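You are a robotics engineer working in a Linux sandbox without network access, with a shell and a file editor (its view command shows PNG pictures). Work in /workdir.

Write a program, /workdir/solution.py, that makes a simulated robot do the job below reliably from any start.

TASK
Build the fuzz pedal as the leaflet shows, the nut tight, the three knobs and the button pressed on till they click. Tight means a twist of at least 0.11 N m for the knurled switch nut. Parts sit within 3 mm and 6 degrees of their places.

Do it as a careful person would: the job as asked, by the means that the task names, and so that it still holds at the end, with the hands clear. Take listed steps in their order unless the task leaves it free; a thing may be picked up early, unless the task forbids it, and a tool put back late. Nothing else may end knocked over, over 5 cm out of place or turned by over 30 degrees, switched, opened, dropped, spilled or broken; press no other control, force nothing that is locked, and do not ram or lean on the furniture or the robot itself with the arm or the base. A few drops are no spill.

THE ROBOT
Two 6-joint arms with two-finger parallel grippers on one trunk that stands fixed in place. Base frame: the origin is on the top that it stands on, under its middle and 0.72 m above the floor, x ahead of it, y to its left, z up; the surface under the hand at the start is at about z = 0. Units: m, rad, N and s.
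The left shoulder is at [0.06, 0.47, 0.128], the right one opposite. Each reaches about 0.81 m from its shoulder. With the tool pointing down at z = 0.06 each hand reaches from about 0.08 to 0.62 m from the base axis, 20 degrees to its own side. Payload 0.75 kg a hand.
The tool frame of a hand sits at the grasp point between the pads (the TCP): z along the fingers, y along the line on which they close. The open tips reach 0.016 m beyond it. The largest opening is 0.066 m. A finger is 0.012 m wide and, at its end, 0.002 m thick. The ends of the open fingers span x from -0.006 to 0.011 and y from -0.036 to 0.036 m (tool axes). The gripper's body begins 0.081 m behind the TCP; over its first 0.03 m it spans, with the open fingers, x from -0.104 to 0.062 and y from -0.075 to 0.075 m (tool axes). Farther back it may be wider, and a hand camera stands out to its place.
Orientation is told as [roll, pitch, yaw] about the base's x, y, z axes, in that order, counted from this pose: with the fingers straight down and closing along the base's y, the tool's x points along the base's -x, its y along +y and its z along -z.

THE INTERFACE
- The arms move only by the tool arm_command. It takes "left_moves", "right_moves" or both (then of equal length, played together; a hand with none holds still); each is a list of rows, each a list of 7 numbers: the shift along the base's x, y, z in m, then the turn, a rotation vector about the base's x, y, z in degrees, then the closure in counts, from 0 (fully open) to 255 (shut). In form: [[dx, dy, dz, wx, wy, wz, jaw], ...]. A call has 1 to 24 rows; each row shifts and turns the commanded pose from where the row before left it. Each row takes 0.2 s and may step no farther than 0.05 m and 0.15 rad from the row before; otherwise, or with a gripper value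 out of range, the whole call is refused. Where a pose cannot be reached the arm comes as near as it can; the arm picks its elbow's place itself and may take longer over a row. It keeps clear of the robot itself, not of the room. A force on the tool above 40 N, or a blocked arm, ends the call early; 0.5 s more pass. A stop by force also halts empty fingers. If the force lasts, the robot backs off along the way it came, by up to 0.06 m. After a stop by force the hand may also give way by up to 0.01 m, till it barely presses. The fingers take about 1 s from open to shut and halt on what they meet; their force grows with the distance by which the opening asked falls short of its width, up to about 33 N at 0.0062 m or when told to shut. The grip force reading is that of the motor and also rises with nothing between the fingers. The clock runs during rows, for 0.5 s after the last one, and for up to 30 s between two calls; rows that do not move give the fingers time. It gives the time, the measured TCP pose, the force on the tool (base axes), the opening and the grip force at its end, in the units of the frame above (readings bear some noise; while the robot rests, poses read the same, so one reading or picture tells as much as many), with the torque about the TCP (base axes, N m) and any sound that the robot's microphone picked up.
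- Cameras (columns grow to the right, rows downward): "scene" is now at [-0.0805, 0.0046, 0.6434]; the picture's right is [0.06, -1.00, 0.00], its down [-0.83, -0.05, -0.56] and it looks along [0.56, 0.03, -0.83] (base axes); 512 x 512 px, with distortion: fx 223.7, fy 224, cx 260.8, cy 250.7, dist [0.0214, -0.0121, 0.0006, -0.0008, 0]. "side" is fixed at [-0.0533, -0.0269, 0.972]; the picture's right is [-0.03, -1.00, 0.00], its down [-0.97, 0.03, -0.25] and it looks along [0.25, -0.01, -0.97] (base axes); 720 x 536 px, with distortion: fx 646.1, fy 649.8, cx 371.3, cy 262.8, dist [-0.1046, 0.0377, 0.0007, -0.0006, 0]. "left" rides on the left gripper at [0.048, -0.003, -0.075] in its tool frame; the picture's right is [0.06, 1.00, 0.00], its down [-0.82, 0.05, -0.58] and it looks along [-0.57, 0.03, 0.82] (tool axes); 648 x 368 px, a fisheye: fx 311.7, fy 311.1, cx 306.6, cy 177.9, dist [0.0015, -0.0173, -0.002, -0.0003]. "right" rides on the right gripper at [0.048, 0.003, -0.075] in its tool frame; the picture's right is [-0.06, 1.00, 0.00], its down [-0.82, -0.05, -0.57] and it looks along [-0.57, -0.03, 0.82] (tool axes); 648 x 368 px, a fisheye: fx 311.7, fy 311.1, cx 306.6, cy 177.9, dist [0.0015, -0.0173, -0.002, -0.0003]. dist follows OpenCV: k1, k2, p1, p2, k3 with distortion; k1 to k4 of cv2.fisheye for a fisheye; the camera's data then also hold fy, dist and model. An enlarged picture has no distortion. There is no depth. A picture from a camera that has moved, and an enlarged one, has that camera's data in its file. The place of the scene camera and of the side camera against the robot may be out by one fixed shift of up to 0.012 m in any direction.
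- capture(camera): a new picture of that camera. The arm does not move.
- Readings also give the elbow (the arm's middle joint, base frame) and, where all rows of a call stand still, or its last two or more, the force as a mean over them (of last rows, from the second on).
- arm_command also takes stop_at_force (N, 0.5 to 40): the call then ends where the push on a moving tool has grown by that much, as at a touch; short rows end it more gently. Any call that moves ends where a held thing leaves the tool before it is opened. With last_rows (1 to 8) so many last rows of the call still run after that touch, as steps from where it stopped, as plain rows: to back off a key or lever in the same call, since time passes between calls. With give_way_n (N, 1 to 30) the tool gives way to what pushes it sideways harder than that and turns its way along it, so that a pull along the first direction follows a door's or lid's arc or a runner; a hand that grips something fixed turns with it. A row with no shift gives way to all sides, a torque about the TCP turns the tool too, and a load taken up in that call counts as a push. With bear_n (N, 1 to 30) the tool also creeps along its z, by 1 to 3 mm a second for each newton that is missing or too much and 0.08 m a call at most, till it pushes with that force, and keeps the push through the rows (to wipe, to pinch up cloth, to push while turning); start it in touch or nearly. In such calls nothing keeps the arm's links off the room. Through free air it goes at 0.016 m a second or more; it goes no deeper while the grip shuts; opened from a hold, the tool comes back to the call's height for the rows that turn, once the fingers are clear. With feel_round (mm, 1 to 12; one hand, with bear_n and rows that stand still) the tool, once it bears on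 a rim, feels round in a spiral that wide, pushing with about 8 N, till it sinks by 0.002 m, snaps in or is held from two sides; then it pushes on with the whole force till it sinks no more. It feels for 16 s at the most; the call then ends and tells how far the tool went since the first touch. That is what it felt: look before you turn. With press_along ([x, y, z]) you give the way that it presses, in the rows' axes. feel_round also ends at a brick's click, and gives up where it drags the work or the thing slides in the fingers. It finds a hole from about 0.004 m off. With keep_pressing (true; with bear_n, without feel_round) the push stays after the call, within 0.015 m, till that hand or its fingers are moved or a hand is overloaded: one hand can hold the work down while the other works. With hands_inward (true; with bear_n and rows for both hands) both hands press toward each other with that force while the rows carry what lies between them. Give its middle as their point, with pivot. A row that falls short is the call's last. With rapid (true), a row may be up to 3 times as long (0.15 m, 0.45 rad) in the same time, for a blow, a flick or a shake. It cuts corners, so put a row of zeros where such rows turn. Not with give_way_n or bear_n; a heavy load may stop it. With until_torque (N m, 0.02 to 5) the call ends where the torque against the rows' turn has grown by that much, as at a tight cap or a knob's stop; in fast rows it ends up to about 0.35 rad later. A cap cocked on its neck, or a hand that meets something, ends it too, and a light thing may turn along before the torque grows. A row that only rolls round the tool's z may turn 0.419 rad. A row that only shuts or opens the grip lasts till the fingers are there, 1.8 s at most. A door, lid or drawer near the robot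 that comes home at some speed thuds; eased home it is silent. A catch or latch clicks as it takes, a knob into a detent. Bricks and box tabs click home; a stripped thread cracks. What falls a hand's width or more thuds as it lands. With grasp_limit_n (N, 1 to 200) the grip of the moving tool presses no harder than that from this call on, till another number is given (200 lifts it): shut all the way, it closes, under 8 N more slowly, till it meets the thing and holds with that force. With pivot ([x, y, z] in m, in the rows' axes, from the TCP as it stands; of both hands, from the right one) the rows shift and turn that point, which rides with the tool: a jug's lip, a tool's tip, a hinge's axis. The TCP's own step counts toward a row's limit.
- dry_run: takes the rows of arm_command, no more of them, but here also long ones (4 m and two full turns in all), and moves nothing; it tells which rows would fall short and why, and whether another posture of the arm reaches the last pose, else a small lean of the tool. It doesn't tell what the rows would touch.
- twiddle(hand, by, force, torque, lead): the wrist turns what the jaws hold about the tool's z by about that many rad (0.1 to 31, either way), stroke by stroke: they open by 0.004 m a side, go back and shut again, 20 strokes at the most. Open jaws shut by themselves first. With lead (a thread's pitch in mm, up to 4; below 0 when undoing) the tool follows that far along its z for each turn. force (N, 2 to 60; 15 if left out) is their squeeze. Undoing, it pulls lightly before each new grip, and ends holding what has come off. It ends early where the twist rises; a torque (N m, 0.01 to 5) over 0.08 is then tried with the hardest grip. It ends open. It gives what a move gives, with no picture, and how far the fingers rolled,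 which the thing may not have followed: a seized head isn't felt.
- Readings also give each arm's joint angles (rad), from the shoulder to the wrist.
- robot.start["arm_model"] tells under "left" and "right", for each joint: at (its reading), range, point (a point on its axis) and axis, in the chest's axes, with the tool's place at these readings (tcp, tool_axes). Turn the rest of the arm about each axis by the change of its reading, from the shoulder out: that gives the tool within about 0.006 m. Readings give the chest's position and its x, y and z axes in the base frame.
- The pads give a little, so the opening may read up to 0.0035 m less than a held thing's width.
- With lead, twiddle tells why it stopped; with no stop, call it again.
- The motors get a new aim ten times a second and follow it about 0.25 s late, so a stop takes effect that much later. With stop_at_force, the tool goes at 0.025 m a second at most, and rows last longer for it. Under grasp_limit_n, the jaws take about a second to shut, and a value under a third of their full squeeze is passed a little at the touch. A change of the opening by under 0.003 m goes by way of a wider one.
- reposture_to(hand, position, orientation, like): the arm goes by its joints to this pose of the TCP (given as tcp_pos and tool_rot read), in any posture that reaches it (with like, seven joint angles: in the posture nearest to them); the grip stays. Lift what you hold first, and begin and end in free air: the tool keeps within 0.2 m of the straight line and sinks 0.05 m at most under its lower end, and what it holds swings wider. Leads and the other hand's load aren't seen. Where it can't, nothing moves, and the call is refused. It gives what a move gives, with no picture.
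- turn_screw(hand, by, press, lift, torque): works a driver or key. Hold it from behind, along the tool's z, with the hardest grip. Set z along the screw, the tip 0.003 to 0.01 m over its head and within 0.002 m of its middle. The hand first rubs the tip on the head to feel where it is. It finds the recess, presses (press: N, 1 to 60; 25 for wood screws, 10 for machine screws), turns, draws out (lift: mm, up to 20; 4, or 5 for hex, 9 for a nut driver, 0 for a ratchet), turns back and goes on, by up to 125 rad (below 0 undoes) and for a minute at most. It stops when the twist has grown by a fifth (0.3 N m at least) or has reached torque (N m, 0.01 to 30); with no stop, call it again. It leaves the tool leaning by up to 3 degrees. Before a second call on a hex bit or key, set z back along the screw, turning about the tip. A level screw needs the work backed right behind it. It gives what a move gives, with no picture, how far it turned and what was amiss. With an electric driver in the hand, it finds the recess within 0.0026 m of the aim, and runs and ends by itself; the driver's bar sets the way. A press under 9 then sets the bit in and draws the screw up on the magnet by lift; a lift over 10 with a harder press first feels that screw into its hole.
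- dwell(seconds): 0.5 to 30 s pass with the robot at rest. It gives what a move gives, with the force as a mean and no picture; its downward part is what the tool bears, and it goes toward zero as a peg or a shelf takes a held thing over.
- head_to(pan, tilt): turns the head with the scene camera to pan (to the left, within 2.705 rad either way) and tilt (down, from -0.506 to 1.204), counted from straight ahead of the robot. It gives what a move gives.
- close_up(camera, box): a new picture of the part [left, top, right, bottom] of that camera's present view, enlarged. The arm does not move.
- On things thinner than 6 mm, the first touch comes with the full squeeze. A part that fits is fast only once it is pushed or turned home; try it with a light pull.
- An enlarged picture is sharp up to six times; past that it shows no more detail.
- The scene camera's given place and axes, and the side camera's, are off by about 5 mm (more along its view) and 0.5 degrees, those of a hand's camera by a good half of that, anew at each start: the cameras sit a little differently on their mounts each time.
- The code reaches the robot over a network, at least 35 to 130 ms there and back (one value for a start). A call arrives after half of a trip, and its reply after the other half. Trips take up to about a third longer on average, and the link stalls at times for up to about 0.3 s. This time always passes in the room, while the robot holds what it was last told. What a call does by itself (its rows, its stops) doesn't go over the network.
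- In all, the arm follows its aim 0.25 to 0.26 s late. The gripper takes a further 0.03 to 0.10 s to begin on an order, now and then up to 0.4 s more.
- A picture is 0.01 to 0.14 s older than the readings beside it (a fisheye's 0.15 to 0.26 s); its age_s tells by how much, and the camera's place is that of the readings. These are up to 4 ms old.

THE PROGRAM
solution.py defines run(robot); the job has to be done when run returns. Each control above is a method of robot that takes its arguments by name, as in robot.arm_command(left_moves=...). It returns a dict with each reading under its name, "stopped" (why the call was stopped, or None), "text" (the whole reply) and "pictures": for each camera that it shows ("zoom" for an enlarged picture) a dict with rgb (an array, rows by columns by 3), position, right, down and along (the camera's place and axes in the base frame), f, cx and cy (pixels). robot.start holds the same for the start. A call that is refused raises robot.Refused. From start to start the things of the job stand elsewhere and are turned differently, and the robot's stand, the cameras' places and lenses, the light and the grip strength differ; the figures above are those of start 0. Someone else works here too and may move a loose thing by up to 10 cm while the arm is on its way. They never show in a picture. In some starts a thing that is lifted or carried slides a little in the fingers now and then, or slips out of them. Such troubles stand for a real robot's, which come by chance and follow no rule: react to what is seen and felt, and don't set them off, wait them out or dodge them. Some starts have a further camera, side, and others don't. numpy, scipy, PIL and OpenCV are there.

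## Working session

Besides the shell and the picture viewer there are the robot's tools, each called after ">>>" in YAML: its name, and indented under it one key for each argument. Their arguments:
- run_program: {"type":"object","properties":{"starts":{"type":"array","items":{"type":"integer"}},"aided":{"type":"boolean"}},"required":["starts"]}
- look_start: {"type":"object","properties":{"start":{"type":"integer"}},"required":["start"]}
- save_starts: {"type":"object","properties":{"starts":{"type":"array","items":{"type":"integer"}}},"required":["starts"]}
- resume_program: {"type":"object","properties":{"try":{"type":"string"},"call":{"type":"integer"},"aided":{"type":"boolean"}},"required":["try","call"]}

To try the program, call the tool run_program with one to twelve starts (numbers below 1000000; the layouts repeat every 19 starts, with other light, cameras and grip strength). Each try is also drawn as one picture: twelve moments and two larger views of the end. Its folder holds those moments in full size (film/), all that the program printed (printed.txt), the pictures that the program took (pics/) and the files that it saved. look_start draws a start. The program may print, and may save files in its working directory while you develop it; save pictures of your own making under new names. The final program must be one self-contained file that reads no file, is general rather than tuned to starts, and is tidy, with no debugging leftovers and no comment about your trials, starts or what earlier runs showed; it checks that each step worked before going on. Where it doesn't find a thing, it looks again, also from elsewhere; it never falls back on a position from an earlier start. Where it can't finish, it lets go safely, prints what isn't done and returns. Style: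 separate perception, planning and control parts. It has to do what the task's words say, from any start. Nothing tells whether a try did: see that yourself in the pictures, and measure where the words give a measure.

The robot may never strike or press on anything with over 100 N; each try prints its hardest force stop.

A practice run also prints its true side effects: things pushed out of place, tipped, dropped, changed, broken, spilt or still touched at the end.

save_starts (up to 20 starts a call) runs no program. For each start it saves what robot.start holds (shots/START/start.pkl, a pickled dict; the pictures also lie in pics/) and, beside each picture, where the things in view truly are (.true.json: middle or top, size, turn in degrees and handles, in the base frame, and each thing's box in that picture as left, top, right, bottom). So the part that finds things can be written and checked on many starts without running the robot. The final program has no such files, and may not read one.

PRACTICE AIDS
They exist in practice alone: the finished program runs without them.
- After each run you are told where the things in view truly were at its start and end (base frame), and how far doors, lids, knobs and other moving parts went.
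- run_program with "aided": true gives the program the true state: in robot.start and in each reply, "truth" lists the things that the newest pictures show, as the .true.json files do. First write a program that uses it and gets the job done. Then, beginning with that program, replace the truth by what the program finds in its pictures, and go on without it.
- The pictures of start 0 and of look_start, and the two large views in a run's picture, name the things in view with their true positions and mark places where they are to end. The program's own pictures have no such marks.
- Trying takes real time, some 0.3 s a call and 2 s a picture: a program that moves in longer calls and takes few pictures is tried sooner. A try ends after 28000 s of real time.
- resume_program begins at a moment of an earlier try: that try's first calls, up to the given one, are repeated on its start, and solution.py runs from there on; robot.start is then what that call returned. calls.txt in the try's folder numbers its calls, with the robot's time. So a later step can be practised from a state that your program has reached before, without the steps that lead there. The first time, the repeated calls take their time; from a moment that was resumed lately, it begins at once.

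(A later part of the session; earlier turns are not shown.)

```bash
cd /workdir && cat src/80_steps.py
```

```text
# ======================================================================================
# Control: the job
# ======================================================================================

class Job:
    """Builds the pedal one small step at a time, each chosen from what is now believed."""

    PITCH = 1.0 * MM        # of the switch's thread
    ROUND_NUT = 34          # mm, the opening with which the fingers come down round the nut

    def __init__(self, robot):
        self.robot, self.belief = robot, Belief()
        self.arms = {hand: Arm(robot, self.belief, hand) for hand in HANDS}
        self.arm = self.arms["left"]        # the arm at work; the other one is parked
        self.survey = None
        self.done, self.failed_grasps = set(), {name: [] for name in PARTS}
        self.survey_due = False             # whether the table is not as it was last seen
        self.has_bearings = False           # whether it is known how the arms truly stand
        self.nut_ways = []                  # the last estimates of how far the nut has still to go down
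        self.short_strokes = 0              # how many strokes running have found the nut fast
        self.bearing = 16                   # N, with which the pedal is held down while the nut is tightened
        fixtures = {"post": (pillar((40, 30, 700)), (0, 0, 0)), "post's foot": (pillar((48, 0, 30)), (0, 0, 0))}
        for hand, arm in self.arms.items():
            shoulder = arm.chain.points[0] * (1, 1, 0)
            fixtures[hand + " foot"] = pillar((115, 0, 20), (80, 20, 190)), shoulder
            fixtures[hand + " guard"] = pillar((135, 0, 20), (93, 20, 190)), shoulder     # the robot keeps out of this
        for name, (shape, place) in fixtures.items():
            self.belief.shapes[name] = shape
            self.belief.place(name, None, pose(place), spread(0.1 * MM, 0.01 * DEG))

    def remaining(self):
        return [name for name in PARTS if name not in self.done]

    def build(self):
        """Go on till the pedal is built or one part has taken too many steps."""
        troubles, steps, troubled = 0, 0, False
        while self.remaining() and steps < 16:
            name = self.remaining()[0]
            try:
                if troubled:
                    self.recover(troubles)
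                troubled = False
                self.advance(name)
            except (Trouble, self.robot.Refused) as trouble:
                print(f"{trouble}; trying again")
                troubles, troubled = troubles + 1, True
            troubles, steps = (0, 0) if name in self.done else (troubles, steps + 1)

    def let_go(self):
        """Set down whatever is still held, and take the hand away."""
        arm = self.arm
        for _ in range(3):
            try:
                self.get_clear()
                if arm.load:
                    self.set_down(arm.load, self.as_it_hangs(arm.load), anyhow=True)
                self.park(arm)
                return
            except (Trouble, self.robot.Refused) as trouble:
                print(trouble)

    def advance(self, name):
        """Do whatever the next part now needs."""
        knocks = sum(arm.knocks for arm in self.arms.values())
        self.belief.berth = (25 * (not self.has_bearings) + 10 * min(knocks, 2)) * MM
        if self.survey is None:
            self.clear_view()
            self.take_stock()
        elif self.arm.load:
            self.deliver(self.arm.load)
        elif not self.has_bearings:
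            self.get_bearings()
        elif name not in self.belief.shapes or "base" not in self.belief.shapes:
            self.search(name if "base" in self.belief.shapes else "base")
        elif name == "base":
            self.prepare_base()
        elif self.belief.parent[name] != "base":
            self.pick(name)
        elif name == "nut":
            self.screw_nut()
        elif name in CLICKING:
            self.press_home(name)

    # ---- keeping track of things

    def park(self, arm):
        arm.travel(pose((0.27, (1 if arm.hand == "left" else -1) * 0.44, 0.2), DOWN))

    def clear_view(self):
        """From the start: draw each hand back, away from what hangs over the table, and park it."""
        Survey(self.robot, self.belief).find_microphone(np.arange(0.36, 0.53, 0.04), 25, least=0.21)
        for hand, arm in self.arms.items():
            side = 1 if hand == "left" else -1
            arm.edge_away()
            _, y, z = arm.tool[:3, 3]
            if side * y < 0.33:
                arm.travel(pose((0.2, side * min(side * y, 0.3), z), DOWN))
                arm.travel(pose((0.2, side * 0.3, 0.2), DOWN))
            self.park(arm)

    def take_stock(self):
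        """Find the whole table anew, forgetting what was learnt of how the arms stand."""
        belief, mistaken = self.belief, self.survey.mistaken if self.survey else []
        for hand, arm in self.arms.items():
            belief.add_arm(hand, arm.chain, arm.angles)
        for name in PARTS:
            if belief.parent.get(name) is None:
                belief.shapes.pop(name, None)
        self.survey, self.has_bearings, self.survey_due = Survey(self.robot, belief, mistaken), False, False
        table = self.survey.table_map()
        self.survey.furnish(table)
        self.survey.update(table)

    def get_bearings(self):
        """Each hand looks at a large thing, which shows how the arm truly stands, provided that the thing lay still."""
        belief, seen = self.belief, set()
        marks = [name for name in ("base", "board", "battery", "shell") if name in belief.shapes and belief.parent[name] is None]
        for hand in HANDS if marks else ():
            stances = [(*self.lookout(name, {hand: 2 * marks.index(name)}), name) for name in marks]
            cost, _, tool, name = min(stances, key=lambda entry: entry[0])
            if cost < 50:
                self.use(hand).travel(tool)
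                self.look_over(name)
                seen.add(name)
        self.park(self.arm)
        self.survey.update(self.survey.table_map())
        self.has_bearings = True
        if seen & self.survey.rough:
            self.take_stock()

    def lookout(self, name, handicaps):
        """The cost, hand and tool pose of the handiest stance for a look at a part."""
        middle = apply(self.belief.pose(name), self.belief.shapes[name].middle()) + 0.012 * EZ
        return choose_stance(self.belief, lookouts(middle), FULL_OPENING, handicaps)

    def look_over(self, name):
        """Look at a large part that lies on the table, or at the pedal."""
        if name == "base" and "shell" in self.belief.riders("base"):
            self.find_pedal("button")
            self.survey.rough.discard("base")
        else:
            self.inspect(name)
        if name == "base" and tilt_of(self.belief.pose("base")) < 7 * DEG:
            self.lies_flat("base")

    def use(self, hand):
        if self.arm.hand != hand:
            self.park(self.arm)
        self.arm = self.arms[hand]
        return self.arm

    def forget(self, name, why):
        """Give up the believed place of a part; returns the trouble to raise."""
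        self.belief.attach(name, None)
        self.belief.shapes.pop(name, None)
        self.done.discard(name)
        return Trouble(f"the {PARTS[name].label} {why}")

    def get_clear(self):
        """Lift the hand off the work, with the part if it still holds one."""
        arm = self.arm
        arm.ease()
        if arm.load in CLICKING and arm.has_clicked:
            self.done.add(arm.load)
            self.release(arm.load, "base")
        elif arm.has_lost_hold():
            print(self.forget(arm.load, "has left the fingers"))
        if not arm.load:
            arm.set_jaws(min(max(arm.opening, arm.width + 8), FULL_OPENING))
        if arm.tool[2, 3] < 0.12:
            arm.withdraw(0.05 * EZ)

    def recover(self, troubles):
        """After any trouble: get the hand clear and survey the table again; after several, doubt everything."""
        if self.survey is None:
            return
        self.get_clear()
        if (troubles % 3 == 0 or not self.has_bearings) and not self.arm.load:
            self.park(self.arm)
            self.take_stock()
        elif self.survey_due or not self.arm.load:
            self.park(self.arm)
            self.survey.update(self.survey.table_map())
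            self.survey_due = False
        if "base" in self.belief.shapes and "shell" not in self.done and self.base_lies_badly():
            self.done.discard("base")

    def search(self, name):
        """Look for a part with each hand's camera in turn and, last of all, where it belongs on the pedal."""
        may_be_on = name in SMALL and not self.survey.mistakes_at(name, self.seat(name)[:3, 3])
        self.survey.mistaken.clear()
        stations = (0.25, 0.45, 30), (0.3, 0.25, 45), (0.2, 0.08, 45), (0.2, 0.15, 135), (0.22, 0.25, 170)
        for hand, (x, y, turn) in itertools.product(sorted(HANDS, key=self.handicaps(1).get), stations):
            arm = self.use(hand)
            postures = arm.way_to(ready_pose(hand, x, y, 0.17, turn))
            if postures is not None:
                arm.follow(postures)
                u, v = arm.camera.centre
                view = arm.camera.close_up([u - 200, 0, u + 200, v + 25])       # the part that the fingers leave free
                self.survey.update(TableMap([view], self.belief.pose(arm.camera.name)), arm.camera.name)
            if name in self.belief.shapes:
                return
        if not may_be_on:
            raise Trouble(f"the {PARTS[name].label} is nowhere to be seen")
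        self.belief.shapes[name] = plain_shape(name)
        self.belief.place(name, "base", shifted(seat_of(name), 4 * MM * EZ), spread(3 * MM, 8 * DEG))
        self.belief.attach(name, None)
        self.survey.rough.add(name)

    def inspect(self, name):
        """Look at a loose part from close by."""
        camera = self.arm.camera
        if camera.finger_sightings < 2:
            camera.find_fingers()
        if name in self.survey.rough or not camera.look(name):
            if not camera.recognise(name):
                self.survey.mistaken.append((name, self.belief.pose(name)[:3, 3] * (1, 1, 0)))
                raise self.forget(name, "is not where it was seen")
            self.survey.rough.discard(name)
        frame = self.belief.pose(name)
        sunk = -apply(frame, np.vstack(self.belief.shapes[name].pieces))[:, 2].min()
        if sunk > 3 * MM:       # nothing lies under the mat, so the hand is higher than it is thought to be
            self.belief.observe_height(name, shifted(frame, sunk * EZ), 1 * MM)

    def watch(self, name):
        """Look at a part that the hand holds, nears or has just let go, which may have shifted; returns whether it was seen."""
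        arm = self.arm
        if arm.camera.look(name, (spread(0.5 * MM, 1.5 * DEG), spread(3 * MM, 8 * DEG))):
            return True
        return name == arm.load and arm.camera.find_among(name, swung(arm.tool, self.belief.pose(name)))

    def watch_pedal(self, name):
        """Look at what shows where a part belongs on the pedal, which may have been pushed."""
        belief, camera = self.belief, self.arm.camera
        covered = belief.parent.get("shell") == "base"
        for loose in ("shell", "board") if covered else ():
            belief.loosen(loose, sliding(0.2))
        outside = "shell" if covered else "board" if name == "shell" else "base"
        seen = camera.look(outside, (sliding(1), sliding(6), spread(4 * MM, 4 * DEG)), "base")
        if covered and not seen:
            seen = camera.find_among("shell", turned_about_switch(belief.pose("shell")), "base")
        if outside != "base":
            inside = camera.look("board" if name in SHAFTS else "switch", [sliding(0.2 if seen else 2)], "base")
            seen = seen or (inside and not covered)
        return seen

    def find_pedal(self, name):
        if not self.watch_pedal(name):
            self.belief.shapes.pop("base")
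            self.survey_due = True
            raise Trouble("the pedal is not where it was seen")

    def lies_flat(self, name, under=None, height=0.0):
        information = np.diag(np.array([0, 0, 1 / (0.4 * MM), 1 / (0.2 * DEG), 1 / (0.2 * DEG), 0]) ** 2)
        self.belief.observe(name, under, shifted(levelled(self.belief.pose(name, under)), height * EZ), information)

    # ---- taking and setting down

    def base_lies_badly(self):
        belief = self.belief
        cost = place_cost(belief, Room(belief, ["base", *belief.riders("base")]), "base", belief.pose("base"))[0]
        return tilt_of(belief.pose("base")) > 7 * DEG or (cost > 2 and cost > free_places(belief, "base", 1)[0].cost + 2.5)

    def prepare_base(self):
        """Leave the base where it is if both hands can work on it there, else take it up."""
        belief = self.belief
        if self.base_lies_badly():
            self.pick("base")
            return
        for hand in sorted(HANDS, key=self.handicaps(1).get):
            cost, _, tool = self.lookout("base", {hand: 0})
            if cost < 10:
                self.use(hand).travel(tool)
                self.look_over("base")
                if self.base_lies_badly():
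                    return
        belief.shapes["switch"] = switch_shape(Shape(0.8))
        belief.place("switch", "base", pose(), spread(0.05 * MM, 0.05 * DEG))
        self.done.add("base")

    def seat(self, name):
        """Where a part belongs."""
        if name in SHAFTS:
            return self.belief.pose("board") @ inverse(seat_of("board")) @ seat_of(name)
        return self.belief.pose("base") @ seat_of(name)

    def goals(self, name):
        """Where a part may be set down: its seat if its turn has come, or else a place on the mat for a new grip."""
        if name == "base":
            return free_places(self.belief, name, 12)
        part, tilt = PARTS[name], tilt_of(self.belief.pose(name))
        goals = []
        if name == self.remaining()[0] and "base" in self.belief.shapes and tilt < 40 * DEG:
            any_turn = part.round or (name in SHAFTS and name in self.survey.rough)
            seat = shifted(self.seat(name), (name in RINGS) * part.stops[-1][0] * MM * EZ)
            goals += [Goal(frame, 0, True) for frame in spun(seat, range(0, 360, 15) if any_turn else (0,))]
        for place in free_places(self.belief, name, 2):
            turned = spun(place.frame, range(0, 360, 180 if name in LARGE else 45))
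            goals += [Goal(frame, 7 + place.cost) for frame in turned]
            if tilt > 110 * DEG:        # it is turned back in two goes, by way of its side
                sides = [resting(name, 90), resting(name, -90)] if name in LARGE else spun(resting(name, 90), range(0, 360, 45))
                goals += [Goal(frame @ side, 12 + place.cost) for frame in turned for side in sides]
        return goals

    def handicaps(self, other_hand_cost):
< truncated lines 306-361 >
....width - grasp.width + 1) > 3.5:
            arm.opening = grasp.opening
            raise self.forget(name, "is not well between the fingers")
        arm.held_width, arm.has_clicked = arm.width, False
        belief.attach(name, arm.hand)
        belief.loosen(name, spread(1.0 * MM, 3 * DEG))
        arm.withdraw(0.04 * EZ)

    def deliver(self, name):
        """Take the carried part to its seat or, where this grip does not allow that, to a free place."""
        arm, belief = self.arm, self.belief
        goals = self.goals(name) if self.watch(name) else []
        goal = choose_goal(Room(belief), belief.true_chain(arm.hand), belief.pose(arm.hand, name), round(arm.width), goals, {})[1]
        if goal is None:
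            self.set_down(name, self.as_it_hangs(name))
        elif goal.is_seat:
            self.insert(name, yaw_of(inverse(self.seat(name)) @ goal.frame))
        else:
            self.set_down(name, goal.frame)

    def as_it_hangs(self, name):
        """The pose in which the carried part, or a fingertip, meets the mat at a free place under an upright hand."""
        tool = pose(free_places(self.belief, name, 1)[0].frame[:3, 3], ready_pose(self.arm.hand)[:3, :3])
        lowest = apply(tool, self.arm.balls()[:, :3])[:, 2].min()
        return shifted(tool, -lowest * EZ) @ self.belief.pose(name, self.arm.hand)

    def holding_at(self, frame, height):
        """The tool pose that holds the carried part this high over a pose."""
        return shifted(frame, height * EZ) @ inverse(self.belief.pose(self.arm.load, self.arm.hand))

    def height_over(self, frame):
        return self.belief.pose(self.arm.load)[2, 3] - frame[2, 3]

    def lower(self, frame, lowest):
        """Bring the carried part down in short steps, to this height or a click; returns False if it is held up."""
        arm, stalls = self.arm, 0
        for _ in range(16):
            height = self.height_over(frame)
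            if height < lowest + 1 * MM or arm.has_clicked:
                return True
            if stalls > 1:
                break
            arm.glide(self.holding_at(frame, max(height - 3.5 * MM, lowest - 0.5 * MM)))
            stalls += (height - self.height_over(frame) < 2 * MM) * int(max(arm.push, 0) / arm.TOUCH)
        return False

    def release(self, name, parent):
        arm = self.arm
        arm.ease()
        arm.set_jaws(min(arm.width + 7, FULL_OPENING))
        self.belief.attach(name, parent)
        arm.withdraw(-0.045 * arm.tool[:3, 2])

    def set_down(self, name, frame, anyhow=False):
        self.arm.travel(self.holding_at(frame, 0.035))
        self.watch(name)
        self.arm.glide(self.holding_at(frame, 0.01))
        self.lower(frame, -0.015)
        if self.height_over(frame) > 8 * MM and not anyhow:
            self.survey_due = True
            raise Trouble(f"something lies where the {PARTS[name].label} was to go")
        self.release(name, None)
        self.belief.loosen(name, spread(2 * MM, 5 * DEG))
        self.belief.shapes[name] = plain_shape(name)
        self.survey.rough.add(name)
        self.inspect(name)

    # ---- fitting

    def insert(self, name, turn):
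        """Line the carried part up over its seat, turned so about its axis, and lower it home."""
        arm, part = self.arm, PARTS[name]

        def seat():
            return self.seat(name) @ pose(rotation=rot(turn * EZ))

        first = part.stops[0][0] * MM
        hover = self.holding_at(seat(), max(first + 0.016, 0.07 - part.seat[2] * MM))
        if name == "shell":     # from straight above it would hide the pedal from the camera
            aside = 0.075 * hover[:3, 1] * np.sign(hover[:2, 1] @ (arm.chain.points[0] - hover[:3, 3])[:2])
            arm.travel(*(shifted(hover, side * aside + rise * EZ) for rise in (0, 0.025) for side in (1, -1)))
        else:
            arm.travel(hover)
        self.find_pedal(name)
        self.watch(name)
        if name == "shell":
            arm.travel(self.holding_at(seat(), 0.066))
        self.nut_ways, arm.has_clicked = [], False
        for _ in range(4):
            arm.glide(self.holding_at(seat(), first + 0.002))
            if all(self.line_up(name, seat, *stop) for stop in np.array(part.stops) * MM) and self.bring_home(name, seat):
                self.release(name, "base")
                self.check_seat(name)
                return
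            arm.withdraw((first + 0.014 - self.height_over(seat())) * EZ)
            self.check_hold(name, seat)
        raise Trouble(f"the {part.label} does not go on")

    def check_hold(self, name, seat):
        self.watch_pedal(name)
        if not self.watch(name) or lean_cost(self.holding_at(seat(), 0)) > 4:
            raise Trouble(f"the {PARTS[name].label} has shifted in the fingers")

    def line_up(self, name, seat, height, tolerance):
        """Hold the carried part this high over its seat, as both are seen from there; returns False if it is held up."""
        if not self.lower(seat(), height + 1 * MM):
            return False
        for _ in range(1 if tolerance > 0.5 * MM else 4):
            self.check_hold(name, seat)
            if self.arm.settle(self.holding_at(seat(), height), tolerance, 2 * MM, 1.2 * DEG, tries=6):
                break
        return True

    def bring_home(self, name, seat):
        """Lower the lined-up part, feeling round where it is held up; returns whether it may be let go."""
        arm = self.arm
        if name in RINGS:
            return True
        if not self.lower(seat(), 4 * MM) and name in ("shell", *CLICKING):
            arm.bear(8, feel_round=3)
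        if not arm.has_clicked:
            if not self.watch(name) or tilt_of(self.belief.pose(name, "base")) > 5 * DEG:
                return False        # it has caught on something and tips in the fingers
            self.lower(seat(), -8 * MM)
        if name == "battery":
            return self.slide_into_bay(seat)
        if name == "shell" and self.watch(name) and self.height_over(seat()) > 2 * MM:
            arm.bear(8, feel_round=2)       # it stands on one of the base's ribs
        if name in CLICKING and not arm.has_clicked and self.height_over(seat()) < 5 * MM:
            arm.bear(12)
        return (name in CLICKING and arm.has_clicked) or (self.watch(name) and self.height_over(seat()) < 2.5 * MM)

    def slide_into_bay(self, seat):
        """Push the battery toward the middle of its bay till it is off the ribs and well centred; returns whether it is."""
        for _ in range(4):
            self.arm.ease()
            self.check_hold("battery", seat)
            aside, above, _ = self.misfit("battery")
            if aside < 1.6 * MM and above < 1.5 * MM:
                return True
            self.arm.settle(self.holding_at(seat(), above), 0.4 * MM, 2 * MM, 1.2 * DEG, tries=4)
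            self.lower(seat(), 0.0)
        return False

    def misfit(self, name):
        """How far a part is beside its seat, above it, and turned from it."""
        between = inverse(self.seat(name)) @ self.belief.pose(name)
        angle = tilt_of(between) if PARTS[name].round else np.linalg.norm(rotvec(between[:3, :3]))
        return np.hypot(*between[:2, 3]), between[2, 3], angle

    def take_as_placed(self, name):
        """Count a part to the pedal if it sits as it should, short of screwing or pressing it home."""
        aside, above, angle = self.misfit(name)
        allowed = {"nut": 7.5, **dict.fromkeys(CLICKING, 5)}.get(name, 1.8) * MM
        sits = aside < (2.0 if name == "battery" else 2.6) * MM and -3 * MM < above < allowed and angle < (8 if PARTS[name].round else 4) * DEG
        self.belief.attach(name, "base" if sits else None)
        if sits and name not in ("nut", *CLICKING):
            self.lies_flat(name, "base", PARTS[name].seat[2] * MM)
            self.done.add(name)
        if "shell" in self.done:
            self.belief.shapes["board"] = BARE_SHAFTS       # no more of it shows
        return sits

    def check_seat(self, name):
        """See whether a part that was let go sits as it should; if not, it counts as loose again."""
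        belief = self.belief
        self.watch_pedal(name)
        if name in RINGS:
            sink = belief.pose(name)[2, 3] - self.seat(name)[2, 3] - (0.0055 if name == "nut" else 0)
            belief.restate(name, inverse(belief.pose(name)) @ shifted(belief.pose(name), -sink * EZ))
            belief.loosen(name, spread(np.array([1, 1, 4]) * MM, 4 * DEG))
        seen = self.watch(name) or (name in RINGS and self.arm.camera.find_among(name, cocked(belief.pose("base"))))
        if name in CLICKING and self.arm.has_clicked:
            self.done.add(name)
        elif not seen:
            raise self.forget(name, "is not to be seen on the pedal")
        elif not self.take_as_placed(name):
            print(f"the {PARTS[name].label} does not sit right; taking it up again")

    def upright_tool(self, name, height):
        """The hand that best stands upright on a part's axis with its pads at this height over the seat, and its pose."""
        tools = spun(shifted(self.seat(name), height * EZ) @ pose(rotation=DOWN), range(0, 360, 30))
        return choose_stance(self.belief, [tool @ pose(-PADS) for tool in tools], self.ROUND_NUT * (name == "nut"),
                             self.handicaps(0.5), [name, "base", "switch"])[1:]

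    def press_home(self, name):
        """Press on a knob or the button with the shut fingertips till it clicks."""
        hand, tool = self.upright_tool(name, PARTS[name].shape.bounds()[1][2] + 0.005)
        arm = self.use(hand)
        arm.opening = 2
        arm.travel(backed(tool, 0.025))
        self.find_pedal(name)
        hand, tool = self.upright_tool(name, PARTS[name].shape.bounds()[1][2] + 0.005)
        arm.settle(backed(tool, 0.005))
        arm.has_clicked = False
        for force in (8, 15, 25):
            arm.send([], still=12, bear_n=force)
            if arm.has_clicked:
                self.done.add(name)
                break
        arm.opening = 40
        arm.withdraw(0.035 * EZ)
        self.find_pedal(name)
        if arm.has_clicked or (self.watch(name) and self.misfit(name)[1] < 1.2 * MM):
            self.done.add(name)
        else:
            self.belief.attach(name, None)
            print(f"the {PARTS[name].label} does not click; taking it up again")

    # ---- the nut

    def nut_stance(self, height):
        """The tool pose, at the present turn of the hand, this far over a grip on the nut."""
        place = np.r_[self.seat("nut")[:2, 3], self.belief.pose("nut")[2, 3] + 0.018 + height]
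        return pose(place, rot(yaw_of(self.arm.tool @ pose(rotation=DOWN)) * EZ) @ DOWN)

    def take_nut(self):
        """From above the nut, wind the wrist back and grip it; returns how high it stands over its seat."""
        arm, belief = self.arm, self.belief
        arm.wind_back()
        self.find_pedal("nut")
        belief.loosen("nut", spread(np.array([0, 0, 1]) * MM, 0))
        if not self.watch("nut"):
            raise Trouble("the nut is not to be seen")
        if self.misfit("nut")[1] < 6.5 * MM:    # it is round the bush
            centred = seat_of("nut") @ pose(rotation=rot(yaw_of(belief.local["nut"]) * EZ))
            belief.observe("nut", "base", centred, np.diag(np.array([1, 1, 0, 0, 0, 0]) / (0.2 * MM) ** 2))
        arm.settle(self.nut_stance(0.01), 2 * MM, 8 * MM, 2 * DEG)
        arm.glide(self.nut_stance(0.001))
        self.watch("nut")
        arm.settle(self.nut_stance(0), 0.8 * MM, 1.0 * MM, 1.0 * DEG, tries=6)
        arm.set_jaws(0)
        if not self.grips_nut():
            raise Trouble("the nut is not well between the fingers")
        return self.misfit("nut")[1]

    def grips_nut(self):
        return abs(self.arm.width - PARTS["nut"].grips[0].width + 1.5) < 2.5

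    def leave_nut(self):
        """Open the fingers and lift them over the nut."""
        arm = self.arm
        arm.ease()
        arm.set_jaws(self.ROUND_NUT)
        arm.glide(shifted(arm.tool, 0.014 * EZ))

    def screw_nut(self):
        """Run the nut down its thread and tighten it.

        Rubbing can pass for the twist of a tight nut, and the gap under it is too fine to go by
        alone. So it counts as tight only when it has been given more turns than the gap had room
        for and has then held fast in three strokes running, or has been given far more.
        """
        hand, tool = self.upright_tool("nut", 0.016)
        arm = self.use(hand)
        arm.opening = self.ROUND_NUT
        arm.travel(backed(tool, 0.025))
        for _ in range(20):
            gap = self.take_nut()
            if gap > 1.5 * MM or not self.nut_ways:
                self.nut_ways = [*self.nut_ways[-2:], gap]
            way = np.median(self.nut_ways)
            if way > 1.0 * MM:
                angle = min(5.4, 2 * np.pi * (way - 0.3 * MM) / self.PITCH)
                arm.roll(angle, bear_n=3)
            else:
                angle = self.tighten()
            self.nut_ways = [way - self.PITCH * angle / (2 * np.pi) for way in self.nut_ways]
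            self.short_strokes = self.short_strokes + 1 if angle < 1.6 else 0
            self.leave_nut()
            if np.median(self.nut_ways) < (-0.6 if self.short_strokes >= 3 else -1.6) * MM:
                self.done.add("nut")
                arm.withdraw(0.03 * EZ)
                self.find_pedal("nut")
                return
        raise Trouble("the nut does not run down")

    def tighten(self):
        """One stroke in short steps, bearing down so that the pedal stays put; returns its angle.

        It ends early where the twist stays high, the pads roll off the nut or the pedal turns along.
        """
        arm, step = self.arm, 0.3
        bearing = {"bear_n": self.bearing, "keep_pressing": True, "press_along": arm.square_push().tolist()}
        arm.send([], still=8, **bearing)
        twists = [0.0]
        while len(twists) < 15:
            before = arm.tool
            stopped = arm.roll(step, 0.06, **bearing)
            twists.append(arm.torque[2])
            walked = len(twists) > 2 and np.hypot(*(arm.tool - before)[:2, 3]) > 2 * MM
            lasting = np.mean(twists[-2:])
            if stopped or walked or not self.grips_nut() or lasting > 0.34:
                break
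            if lasting > 0.15 and arm.camera.turn_of("shell") > 8 * DEG:
                self.bearing = min(self.bearing + 4, 28)
                break
        if self.grips_nut():
            arm.send([], still=3, bear_n=2, press_along=bearing["press_along"])
        return step * (len(twists) - 1)


def run(robot):
    job = Job(robot)
    try:
        job.build()
    except (Trouble, robot.Refused) as trouble:
        print(trouble)
    finally:
        job.let_go()
    left_over = [PARTS[name].label for name in job.remaining()]
    print("not done: " + ", ".join(left_over) if left_over else "the pedal is built")
```

```bash
cd /workdir && sed -n 300,365p src/80_steps.py && cat src/45_eyes.py
```

```text
            if tilt > 110 * DEG:        # it is turned back in two goes, by way of its side
                sides = [resting(name, 90), resting(name, -90)] if name in LARGE else spun(resting(name, 90), range(0, 360, 45))
                goals += [Goal(frame @ side, 12 + place.cost) for frame in turned for side in sides]
        return goals

    def handicaps(self, other_hand_cost):
        return {hand: other_hand_cost * (hand != self.arm.hand) for hand in HANDS}

    def plan_grasp(self, name, other_hand_cost):
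        return choose_grasp(self.belief, name, self.goals(name), self.handicaps(other_hand_cost), self.failed_grasps[name])

    def pick(self, name):
        belief = self.belief
        grasp = self.plan_grasp(name, 0.2)
        for _ in range(2):
            if grasp is None:
                _, hand, *tools = self.lookout(name, self.handicaps(0.2))
            else:
                hand, tools = grasp.hand, [backed(belief.pose(name) @ grasp.tool, back) for back in (0.075, 0.06, 0.045)]
            self.use(hand).opening = FULL_OPENING if grasp is None else grasp.opening
            with self.trying(name, grasp):
                self.arm.travel(*tools)
                self.inspect(name)
                if name not in ("base", *CLICKING) and name == self.remaining()[0] and self.take_as_placed(name):
                    return
                grasp = self.plan_grasp(name, 2.0)
                if grasp is None:
                    raise self.forget(name, "cannot be taken as it seems to lie")
            if grasp.hand == hand:
                break
        with self.trying(name, grasp):
            self.take(name, grasp)

    @contextlib.contextmanager
    def trying(self, name, grasp):
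        """Remember a grasp as one to avoid if trouble comes of it."""
        try:
            yield
        except Trouble:
            self.failed_grasps[name] += [grasp] if grasp else []
            raise

    def take(self, name, grasp):
        arm, belief = self.use(grasp.hand), self.belief
        planned = belief.pose(name) @ grasp.tool

        def tool(back):
            change = offset(planned, belief.pose(name) @ grasp.tool)
            if np.linalg.norm(change[:3]) > 0.025 or np.linalg.norm(change[3:]) > 25 * DEG:
                raise Trouble(f"the {PARTS[name].label} does not lie as it seemed to")
            return backed(belief.pose(name) @ grasp.tool, back)

        arm.opening = grasp.opening
        clear = 0.024 - apply(inverse(grasp.tool), belief.shapes[name].corners())[:, 2].min()
        arm.travel(tool(clear + 0.01))
        self.inspect(name)
        arm.settle(tool(clear), 1.2 * MM, 4 * MM, 1.5 * DEG)
        arm.glide(tool(0.002))
        self.watch(name)
        arm.settle(tool(0), 1.0 * MM, 1.3 * MM, 1.2 * DEG, tries=5)
        arm.set_jaws(0)
        if abs(arm.width - grasp.width + 1) > 3.5:
            arm.opening = grasp.opening
            raise self.forget(name, "is not well between the fingers")
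        arm.held_width, arm.has_clicked = arm.width, False
        belief.attach(name, arm.hand)
# ======================================================================================
# Perception: looking with a hand's camera
# ======================================================================================

class HandCamera:
    """Takes enlarged pictures from one hand and works what they show into the belief."""

    def __init__(self, robot, belief, hand):
        picture = robot.start["pictures"][hand]
        self.robot, self.belief, self.hand, self.name = robot, belief, hand, hand + " camera"
        self.f, self.centre = picture["f"], np.array([picture["cx"], picture["cy"]])
        self.size = np.array(picture["rgb"].shape[1::-1])
        self.mount = inverse(read_pose(robot.start, hand)) @ camera_frame(picture)
        self.finger_sightings = 0
        belief.place(self.name, hand, self.mount, spread(3.5 * MM, 0.35 * DEG))

    def pixels(self, points):
        """Where points of the camera frame lie in the whole fisheye picture."""
        aside = np.linalg.norm(points[:, :2], axis=1, keepdims=True)
        return self.centre + self.f * np.arctan2(aside, points[:, 2:]) * unit(points[:, :2])

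    def snap(self, name):
        """A picture of as much of the thing as can be in sight, wherever it may be."""
        seen = self.belief.pose(name, self.name)
        points = self.belief.shapes[name].edges(inverse(seen)[:3, 3])[0]
        for shape, frame, margin in self.blockers(name):
            back = inverse(frame)
            open_view = ~shape.hides(apply(back @ seen, points), back[:3, 3], margin - 1.5 * MM)
            points = points[open_view] if open_view.sum() > 10 else points
        doubt = np.sqrt(np.linalg.eigvalsh(self.belief.doubt(name, self.name)[:3, :3])[-1])
        return self.picture(apply(seen, points), 3 * doubt)

    def picture(self, points, slack):
        """An enlarged picture of points of the camera frame, with this much room round them."""
        spots, slack = self.pixels(points), 8 + self.f * slack / np.linalg.norm(points.mean(0))
        limits = np.maximum(self.centre - 210, 0), np.minimum(self.centre + 210, self.size - 1)
        low, high = np.clip(spots.min(0) - slack, *limits), np.clip(spots.max(0) + slack, *limits)
        half = np.maximum((high - low) / 2, 55)
        middle = np.clip((low + high) / 2, half, self.size - half - 1)
        return self.close_up([*(middle - half), *(middle + half)])

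    def close_up(self, box):
        view = View(self.robot.close_up(camera=self.hand, box=[int(edge) for edge in box])["pictures"]["zoom"])
        chain = self.belief.chains[self.hand]
        angles = chain.solve(view.frame @ inverse(self.mount), self.belief.angles[self.hand])
        if angles is not None:
            self.belief.arm_moved(self.hand, angles)
        return view

    def blockers(self, name):
        """What may stand between the camera and the thing."""
        found = []
        place = self.belief.pose(name)[:3, 3]
        for other, shape in self.belief.shapes.items():
            if other != name and (other in PARTS or other == self.hand) and (name, other) != ("switch", "base"):
                if np.linalg.norm(self.belief.pose(other)[:3, 3] - place) < 0.2:
                    touching = {self.belief.parent[other], other} & {self.belief.parent[name], name} - {None}
                    margin = 0.8 * MM if other == self.hand else -0.2 * MM if touching else 1.0 * MM
                    found.append((shape, self.belief.pose(other, self.name), margin))
        return found

    def fit(self, view, name, change=pose()):
        """The thing's best fit in the view, sought round where it is believed to be, or round a changed pose."""
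        slopes = carried_over(change)
        covariance = 1.5 * slopes @ self.belief.doubt(name, self.name) @ slopes.T + spread(0.2 * MM, 0.3 * DEG)
        prior = self.belief.pose(name, self.name) @ change
        return locate(view, self.belief.shapes[name], prior, covariance, self.blockers(name))

    def fit_level(self, view, name):
        """The best fit of a part that stands level, as most do."""
        frame, covariance = self.belief.pose(name), spread(0.2 * MM, np.array([1.5, 1.5, 4]) * DEG)
        covariance[:3, :3] += 1.5 * self.belief.doubt(name, self.name)[:3, :3]
        prior = inverse(self.belief.pose(self.name)) @ shifted(levelled(frame), frame[2, 3] * EZ)
        return locate(view, self.belief.shapes[name], prior, covariance, self.blockers(name))

    def take_in(self, name, fit):
        """Work a fit into the belief, allowing for the model's own errors."""
        sight = fit.seen[:3, :3].T @ fit.seen[:3, 3]
        floor = spread(0.06 * MM, 0.15 * DEG)
        floor[:3, :3] += np.outer(sight, sight) * 0.003 ** 2
        information = fit.information @ np.linalg.inv(np.eye(6) + floor @ fit.information)
        self.belief.observe(name, self.name, fit.seen, information)

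    def surprise(self, name, fit):
        """The squared distance, in standard deviations, of a fit from what was believed."""
        error = offset(self.belief.pose(name, self.name), fit.seen)
        doubt = self.belief.doubt(name, self.name) + spread(0.25 * MM, 0.3 * DEG)
        return error @ np.linalg.solve(np.eye(6) + fit.information @ doubt, fit.information @ error)

    def in_sight(self, name):
        """Whether enough of a thing's edges should show for a fit."""
        seen = self.belief.pose(name, self.name)
        points, _, weights = self.belief.shapes[name].edges(inverse(seen)[:3, 3])
        open_view = ~self.belief.shapes[name].hides(points, inverse(seen)[:3, 3], -0.12 * MM)
        for shape, frame, margin in self.blockers(name):
            open_view &= ~shape.hides(apply(inverse(frame) @ seen, points), inverse(frame)[:3, 3], margin)
        return weights[open_view].sum() > 18

    def look(self, name, slacks=(spread(0, 0),), loose=None):
        """Measure a thing; returns whether it was seen.

        The thing, or the frame `loose` that it rides on, may have moved since the last look:
        `slacks` are covariances of such a move, tried in turn.
        """
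        for slack in slacks if self.in_sight(name) else ():
            self.belief.loosen(loose or name, slack)
            fit = self.fit(self.snap(name), name)
            if fit.score > 0.5 and fit.support > 12 and self.surprise(name, fit) < 40:
                self.take_in(name, fit)
                return True
            self.belief.loosen(loose or name, -slack)
        return False

    def turn_of(self, name):
        """By how much a thing has turned about the upright since the last look; the belief stays as it is."""
        slack = spread(4 * MM, np.array([2, 2, 8]) * DEG)
        self.belief.loosen(name, slack)
        fit = self.fit(self.snap(name), name)
        self.belief.loosen(name, -slack)
        return abs(yaw_of(inverse(self.belief.pose(name, self.name)) @ fit.seen)) if fit.score > 0.5 else np.inf

    def find_among(self, name, candidates, loose=None):
        """Find a thing that has moved far, near one of these poses; the frame `loose`, if given, has slid with it."""
        belief, shape = self.belief, self.belief.shapes[name]
        candidates = [inverse(belief.pose(self.name)) @ frame for frame in candidates]
        view = self.picture(np.vstack([apply(seen, shape.corners()) for seen in candidates]), 0.004)
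        fit = best_of(view, shape, candidates, 0.008, spread(2 * MM, 5 * DEG), self.blockers(name))
        if fit.score < 0.6:
            return False
        between = belief.pose(name, loose or name)
        move = between @ inverse(belief.pose(name, self.name)) @ fit.seen @ inverse(between)
        belief.restate(loose or name, levelled(move) if loose else move)
        return self.look(name, [sliding(3) if loose else spread(1.5 * MM, 4 * DEG)], loose)

    def find_fingers(self):
        """Learn how the camera sits on the hand from the open fingers in its picture."""
        fit = self.fit(self.close_up([*(self.centre - 160), *(self.centre + 160)]), self.hand)
        if fit.score > 0.7:
            self.belief.observe(self.hand, self.name, fit.seen, fit.information)
            self.finger_sightings += 1

    def any_way_round(self, view, name):
        """The best fit of a part near its believed place, whichever side it lies on and however it is turned."""
        shape, frame = self.belief.shapes[name], self.belief.pose(name)
        under = pose((*apply(frame, shape.middle())[:2], apply(frame, shape.corners())[:, 2].min().clip(0)))
        back, fits = inverse(self.belief.pose(self.name)), []
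        reach = 0.008 + 2 * np.sqrt(np.trace(self.belief.doubt(name, self.name)[:3, :3]) / 3)
        for roll in (0,) if name == "base" else (0, 90, 180, -90):
            turns = (0,) if name in SMALL and roll % 180 == 0 else range(0, 360, 12)
            candidates = [back @ turned @ resting(name, roll) for turned in spun(under, turns)]
            fits.append(best_of(view, shape, candidates, reach, spread(4 * MM, 7 * DEG), self.blockers(name), 2 if roll else 5))
        return max(fits, key=lambda fit: fit.merit)

    def colour_of(self, view, name, seen):
        """The knob or button whose hue a fitted part has, against that of the whole picture."""
        shape = self.belief.shapes[name]
        points = shape.middle() + 0.92 * (shape.samples[None, :, :3] - shape.middle())
        hues = tones(np.log(colours_at(view, seen, points) + 10))[0] - np.median(tones(np.log(view.rgb[::8, ::8] + 10.0)), (0, 1))
        errors = np.array([np.linalg.norm((hues - COLOURS[other][0])[:, :2], axis=1) for other in CLICKING])
        votes = np.bincount(errors.argmin(0), minlength=len(CLICKING))
        return CLICKING[np.argmax(votes * [0.25 if other in PALE else 1 for other in CLICKING])]     # glare pales any colour

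    def recognise(self, name):
        """A first look at a part: whether it is there, and which way round it lies."""
        belief = self.belief
        belief.shapes[name] = plain_shape(name)
        view = self.snap(name)
        other = self.fit(view, name, spun(pose(), [180])[0]) if name in LARGE else self.fit_level(view, name)
        fit = max(self.fit(view, name), other, key=lambda fit: fit.merit)
        if fit.score < 0.72:
            belief.loosen(name, sliding(6))
            wider = self.snap(name)
            other = self.any_way_round(wider, name)
            if other.score > 0.6 and other.merit > fit.merit + 5:
                fit, view = other, wider
        if fit.score < 0.5 or (name in CLICKING and self.colour_of(view, name, fit.seen) != name):
            return False
        self.turn_over(name, (inverse(belief.pose(name, self.name)) @ fit.seen)[:3, :3])
        self.allow_for_move(name, fit)
        self.take_in(name, fit)
        if name in SMALL and tilt_of(belief.pose(name)) > (90 if name in RINGS else 135) * DEG:
            self.turn_over(name, rot(np.pi * EX))       # the outline is the same either way up
        if name in CLICKING and tilt_of(belief.pose(name)) < 45 * DEG:
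            if self.shows_bore(view) if name == "button" else not self.find_pointer(view, name):
                self.turn_over(name, rot(np.pi * EX))   # it stands on its head
        return True

    def allow_for_move(self, name, fit):
        """Put a part that is found far from its believed place down to a move, rather than to the arm's errors."""
        shift = np.linalg.norm((self.belief.pose(name, self.name) - fit.seen)[:3, 3])
        excess = max(shift ** 2 / 3 - np.trace(self.belief.doubt(name, self.name)[:3, :3]) / 2, 0)
        self.belief.loosen(name, spread(np.sqrt(excess + (2 * MM) ** 2), np.array([0, 0, 5] if name == "base" else [5, 5, 5]) * DEG))

    def turn_over(self, name, turn):
        middle = self.belief.shapes[name].middle()
        self.belief.restate(name, pose(middle - turn @ middle, turn))

    def shows_bore(self, view):
        """Whether the button has a hole in its upper end."""
        shape, seen = Shape(0.5), self.belief.pose("button", self.name)
        shape.ring(0, 0, 10.8, 4.3)
        return refine(view, shape, seen, seen, spread(0.8 * MM, 0.1 * DEG), self.blockers("button")).score > 0.22

    def find_pointer(self, view, name):
        """Give an upright knob its turn; returns whether its top shows a pointer."""
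        turn, clarity = pointer_turn(view, self.belief.pose(name, self.name))
        if clarity > 0.05:
            self.belief.restate(name, pose(rotation=rot(turn * EZ)))
            self.belief.shapes[name] = PARTS[name].shape
        return clarity > 0.05
```

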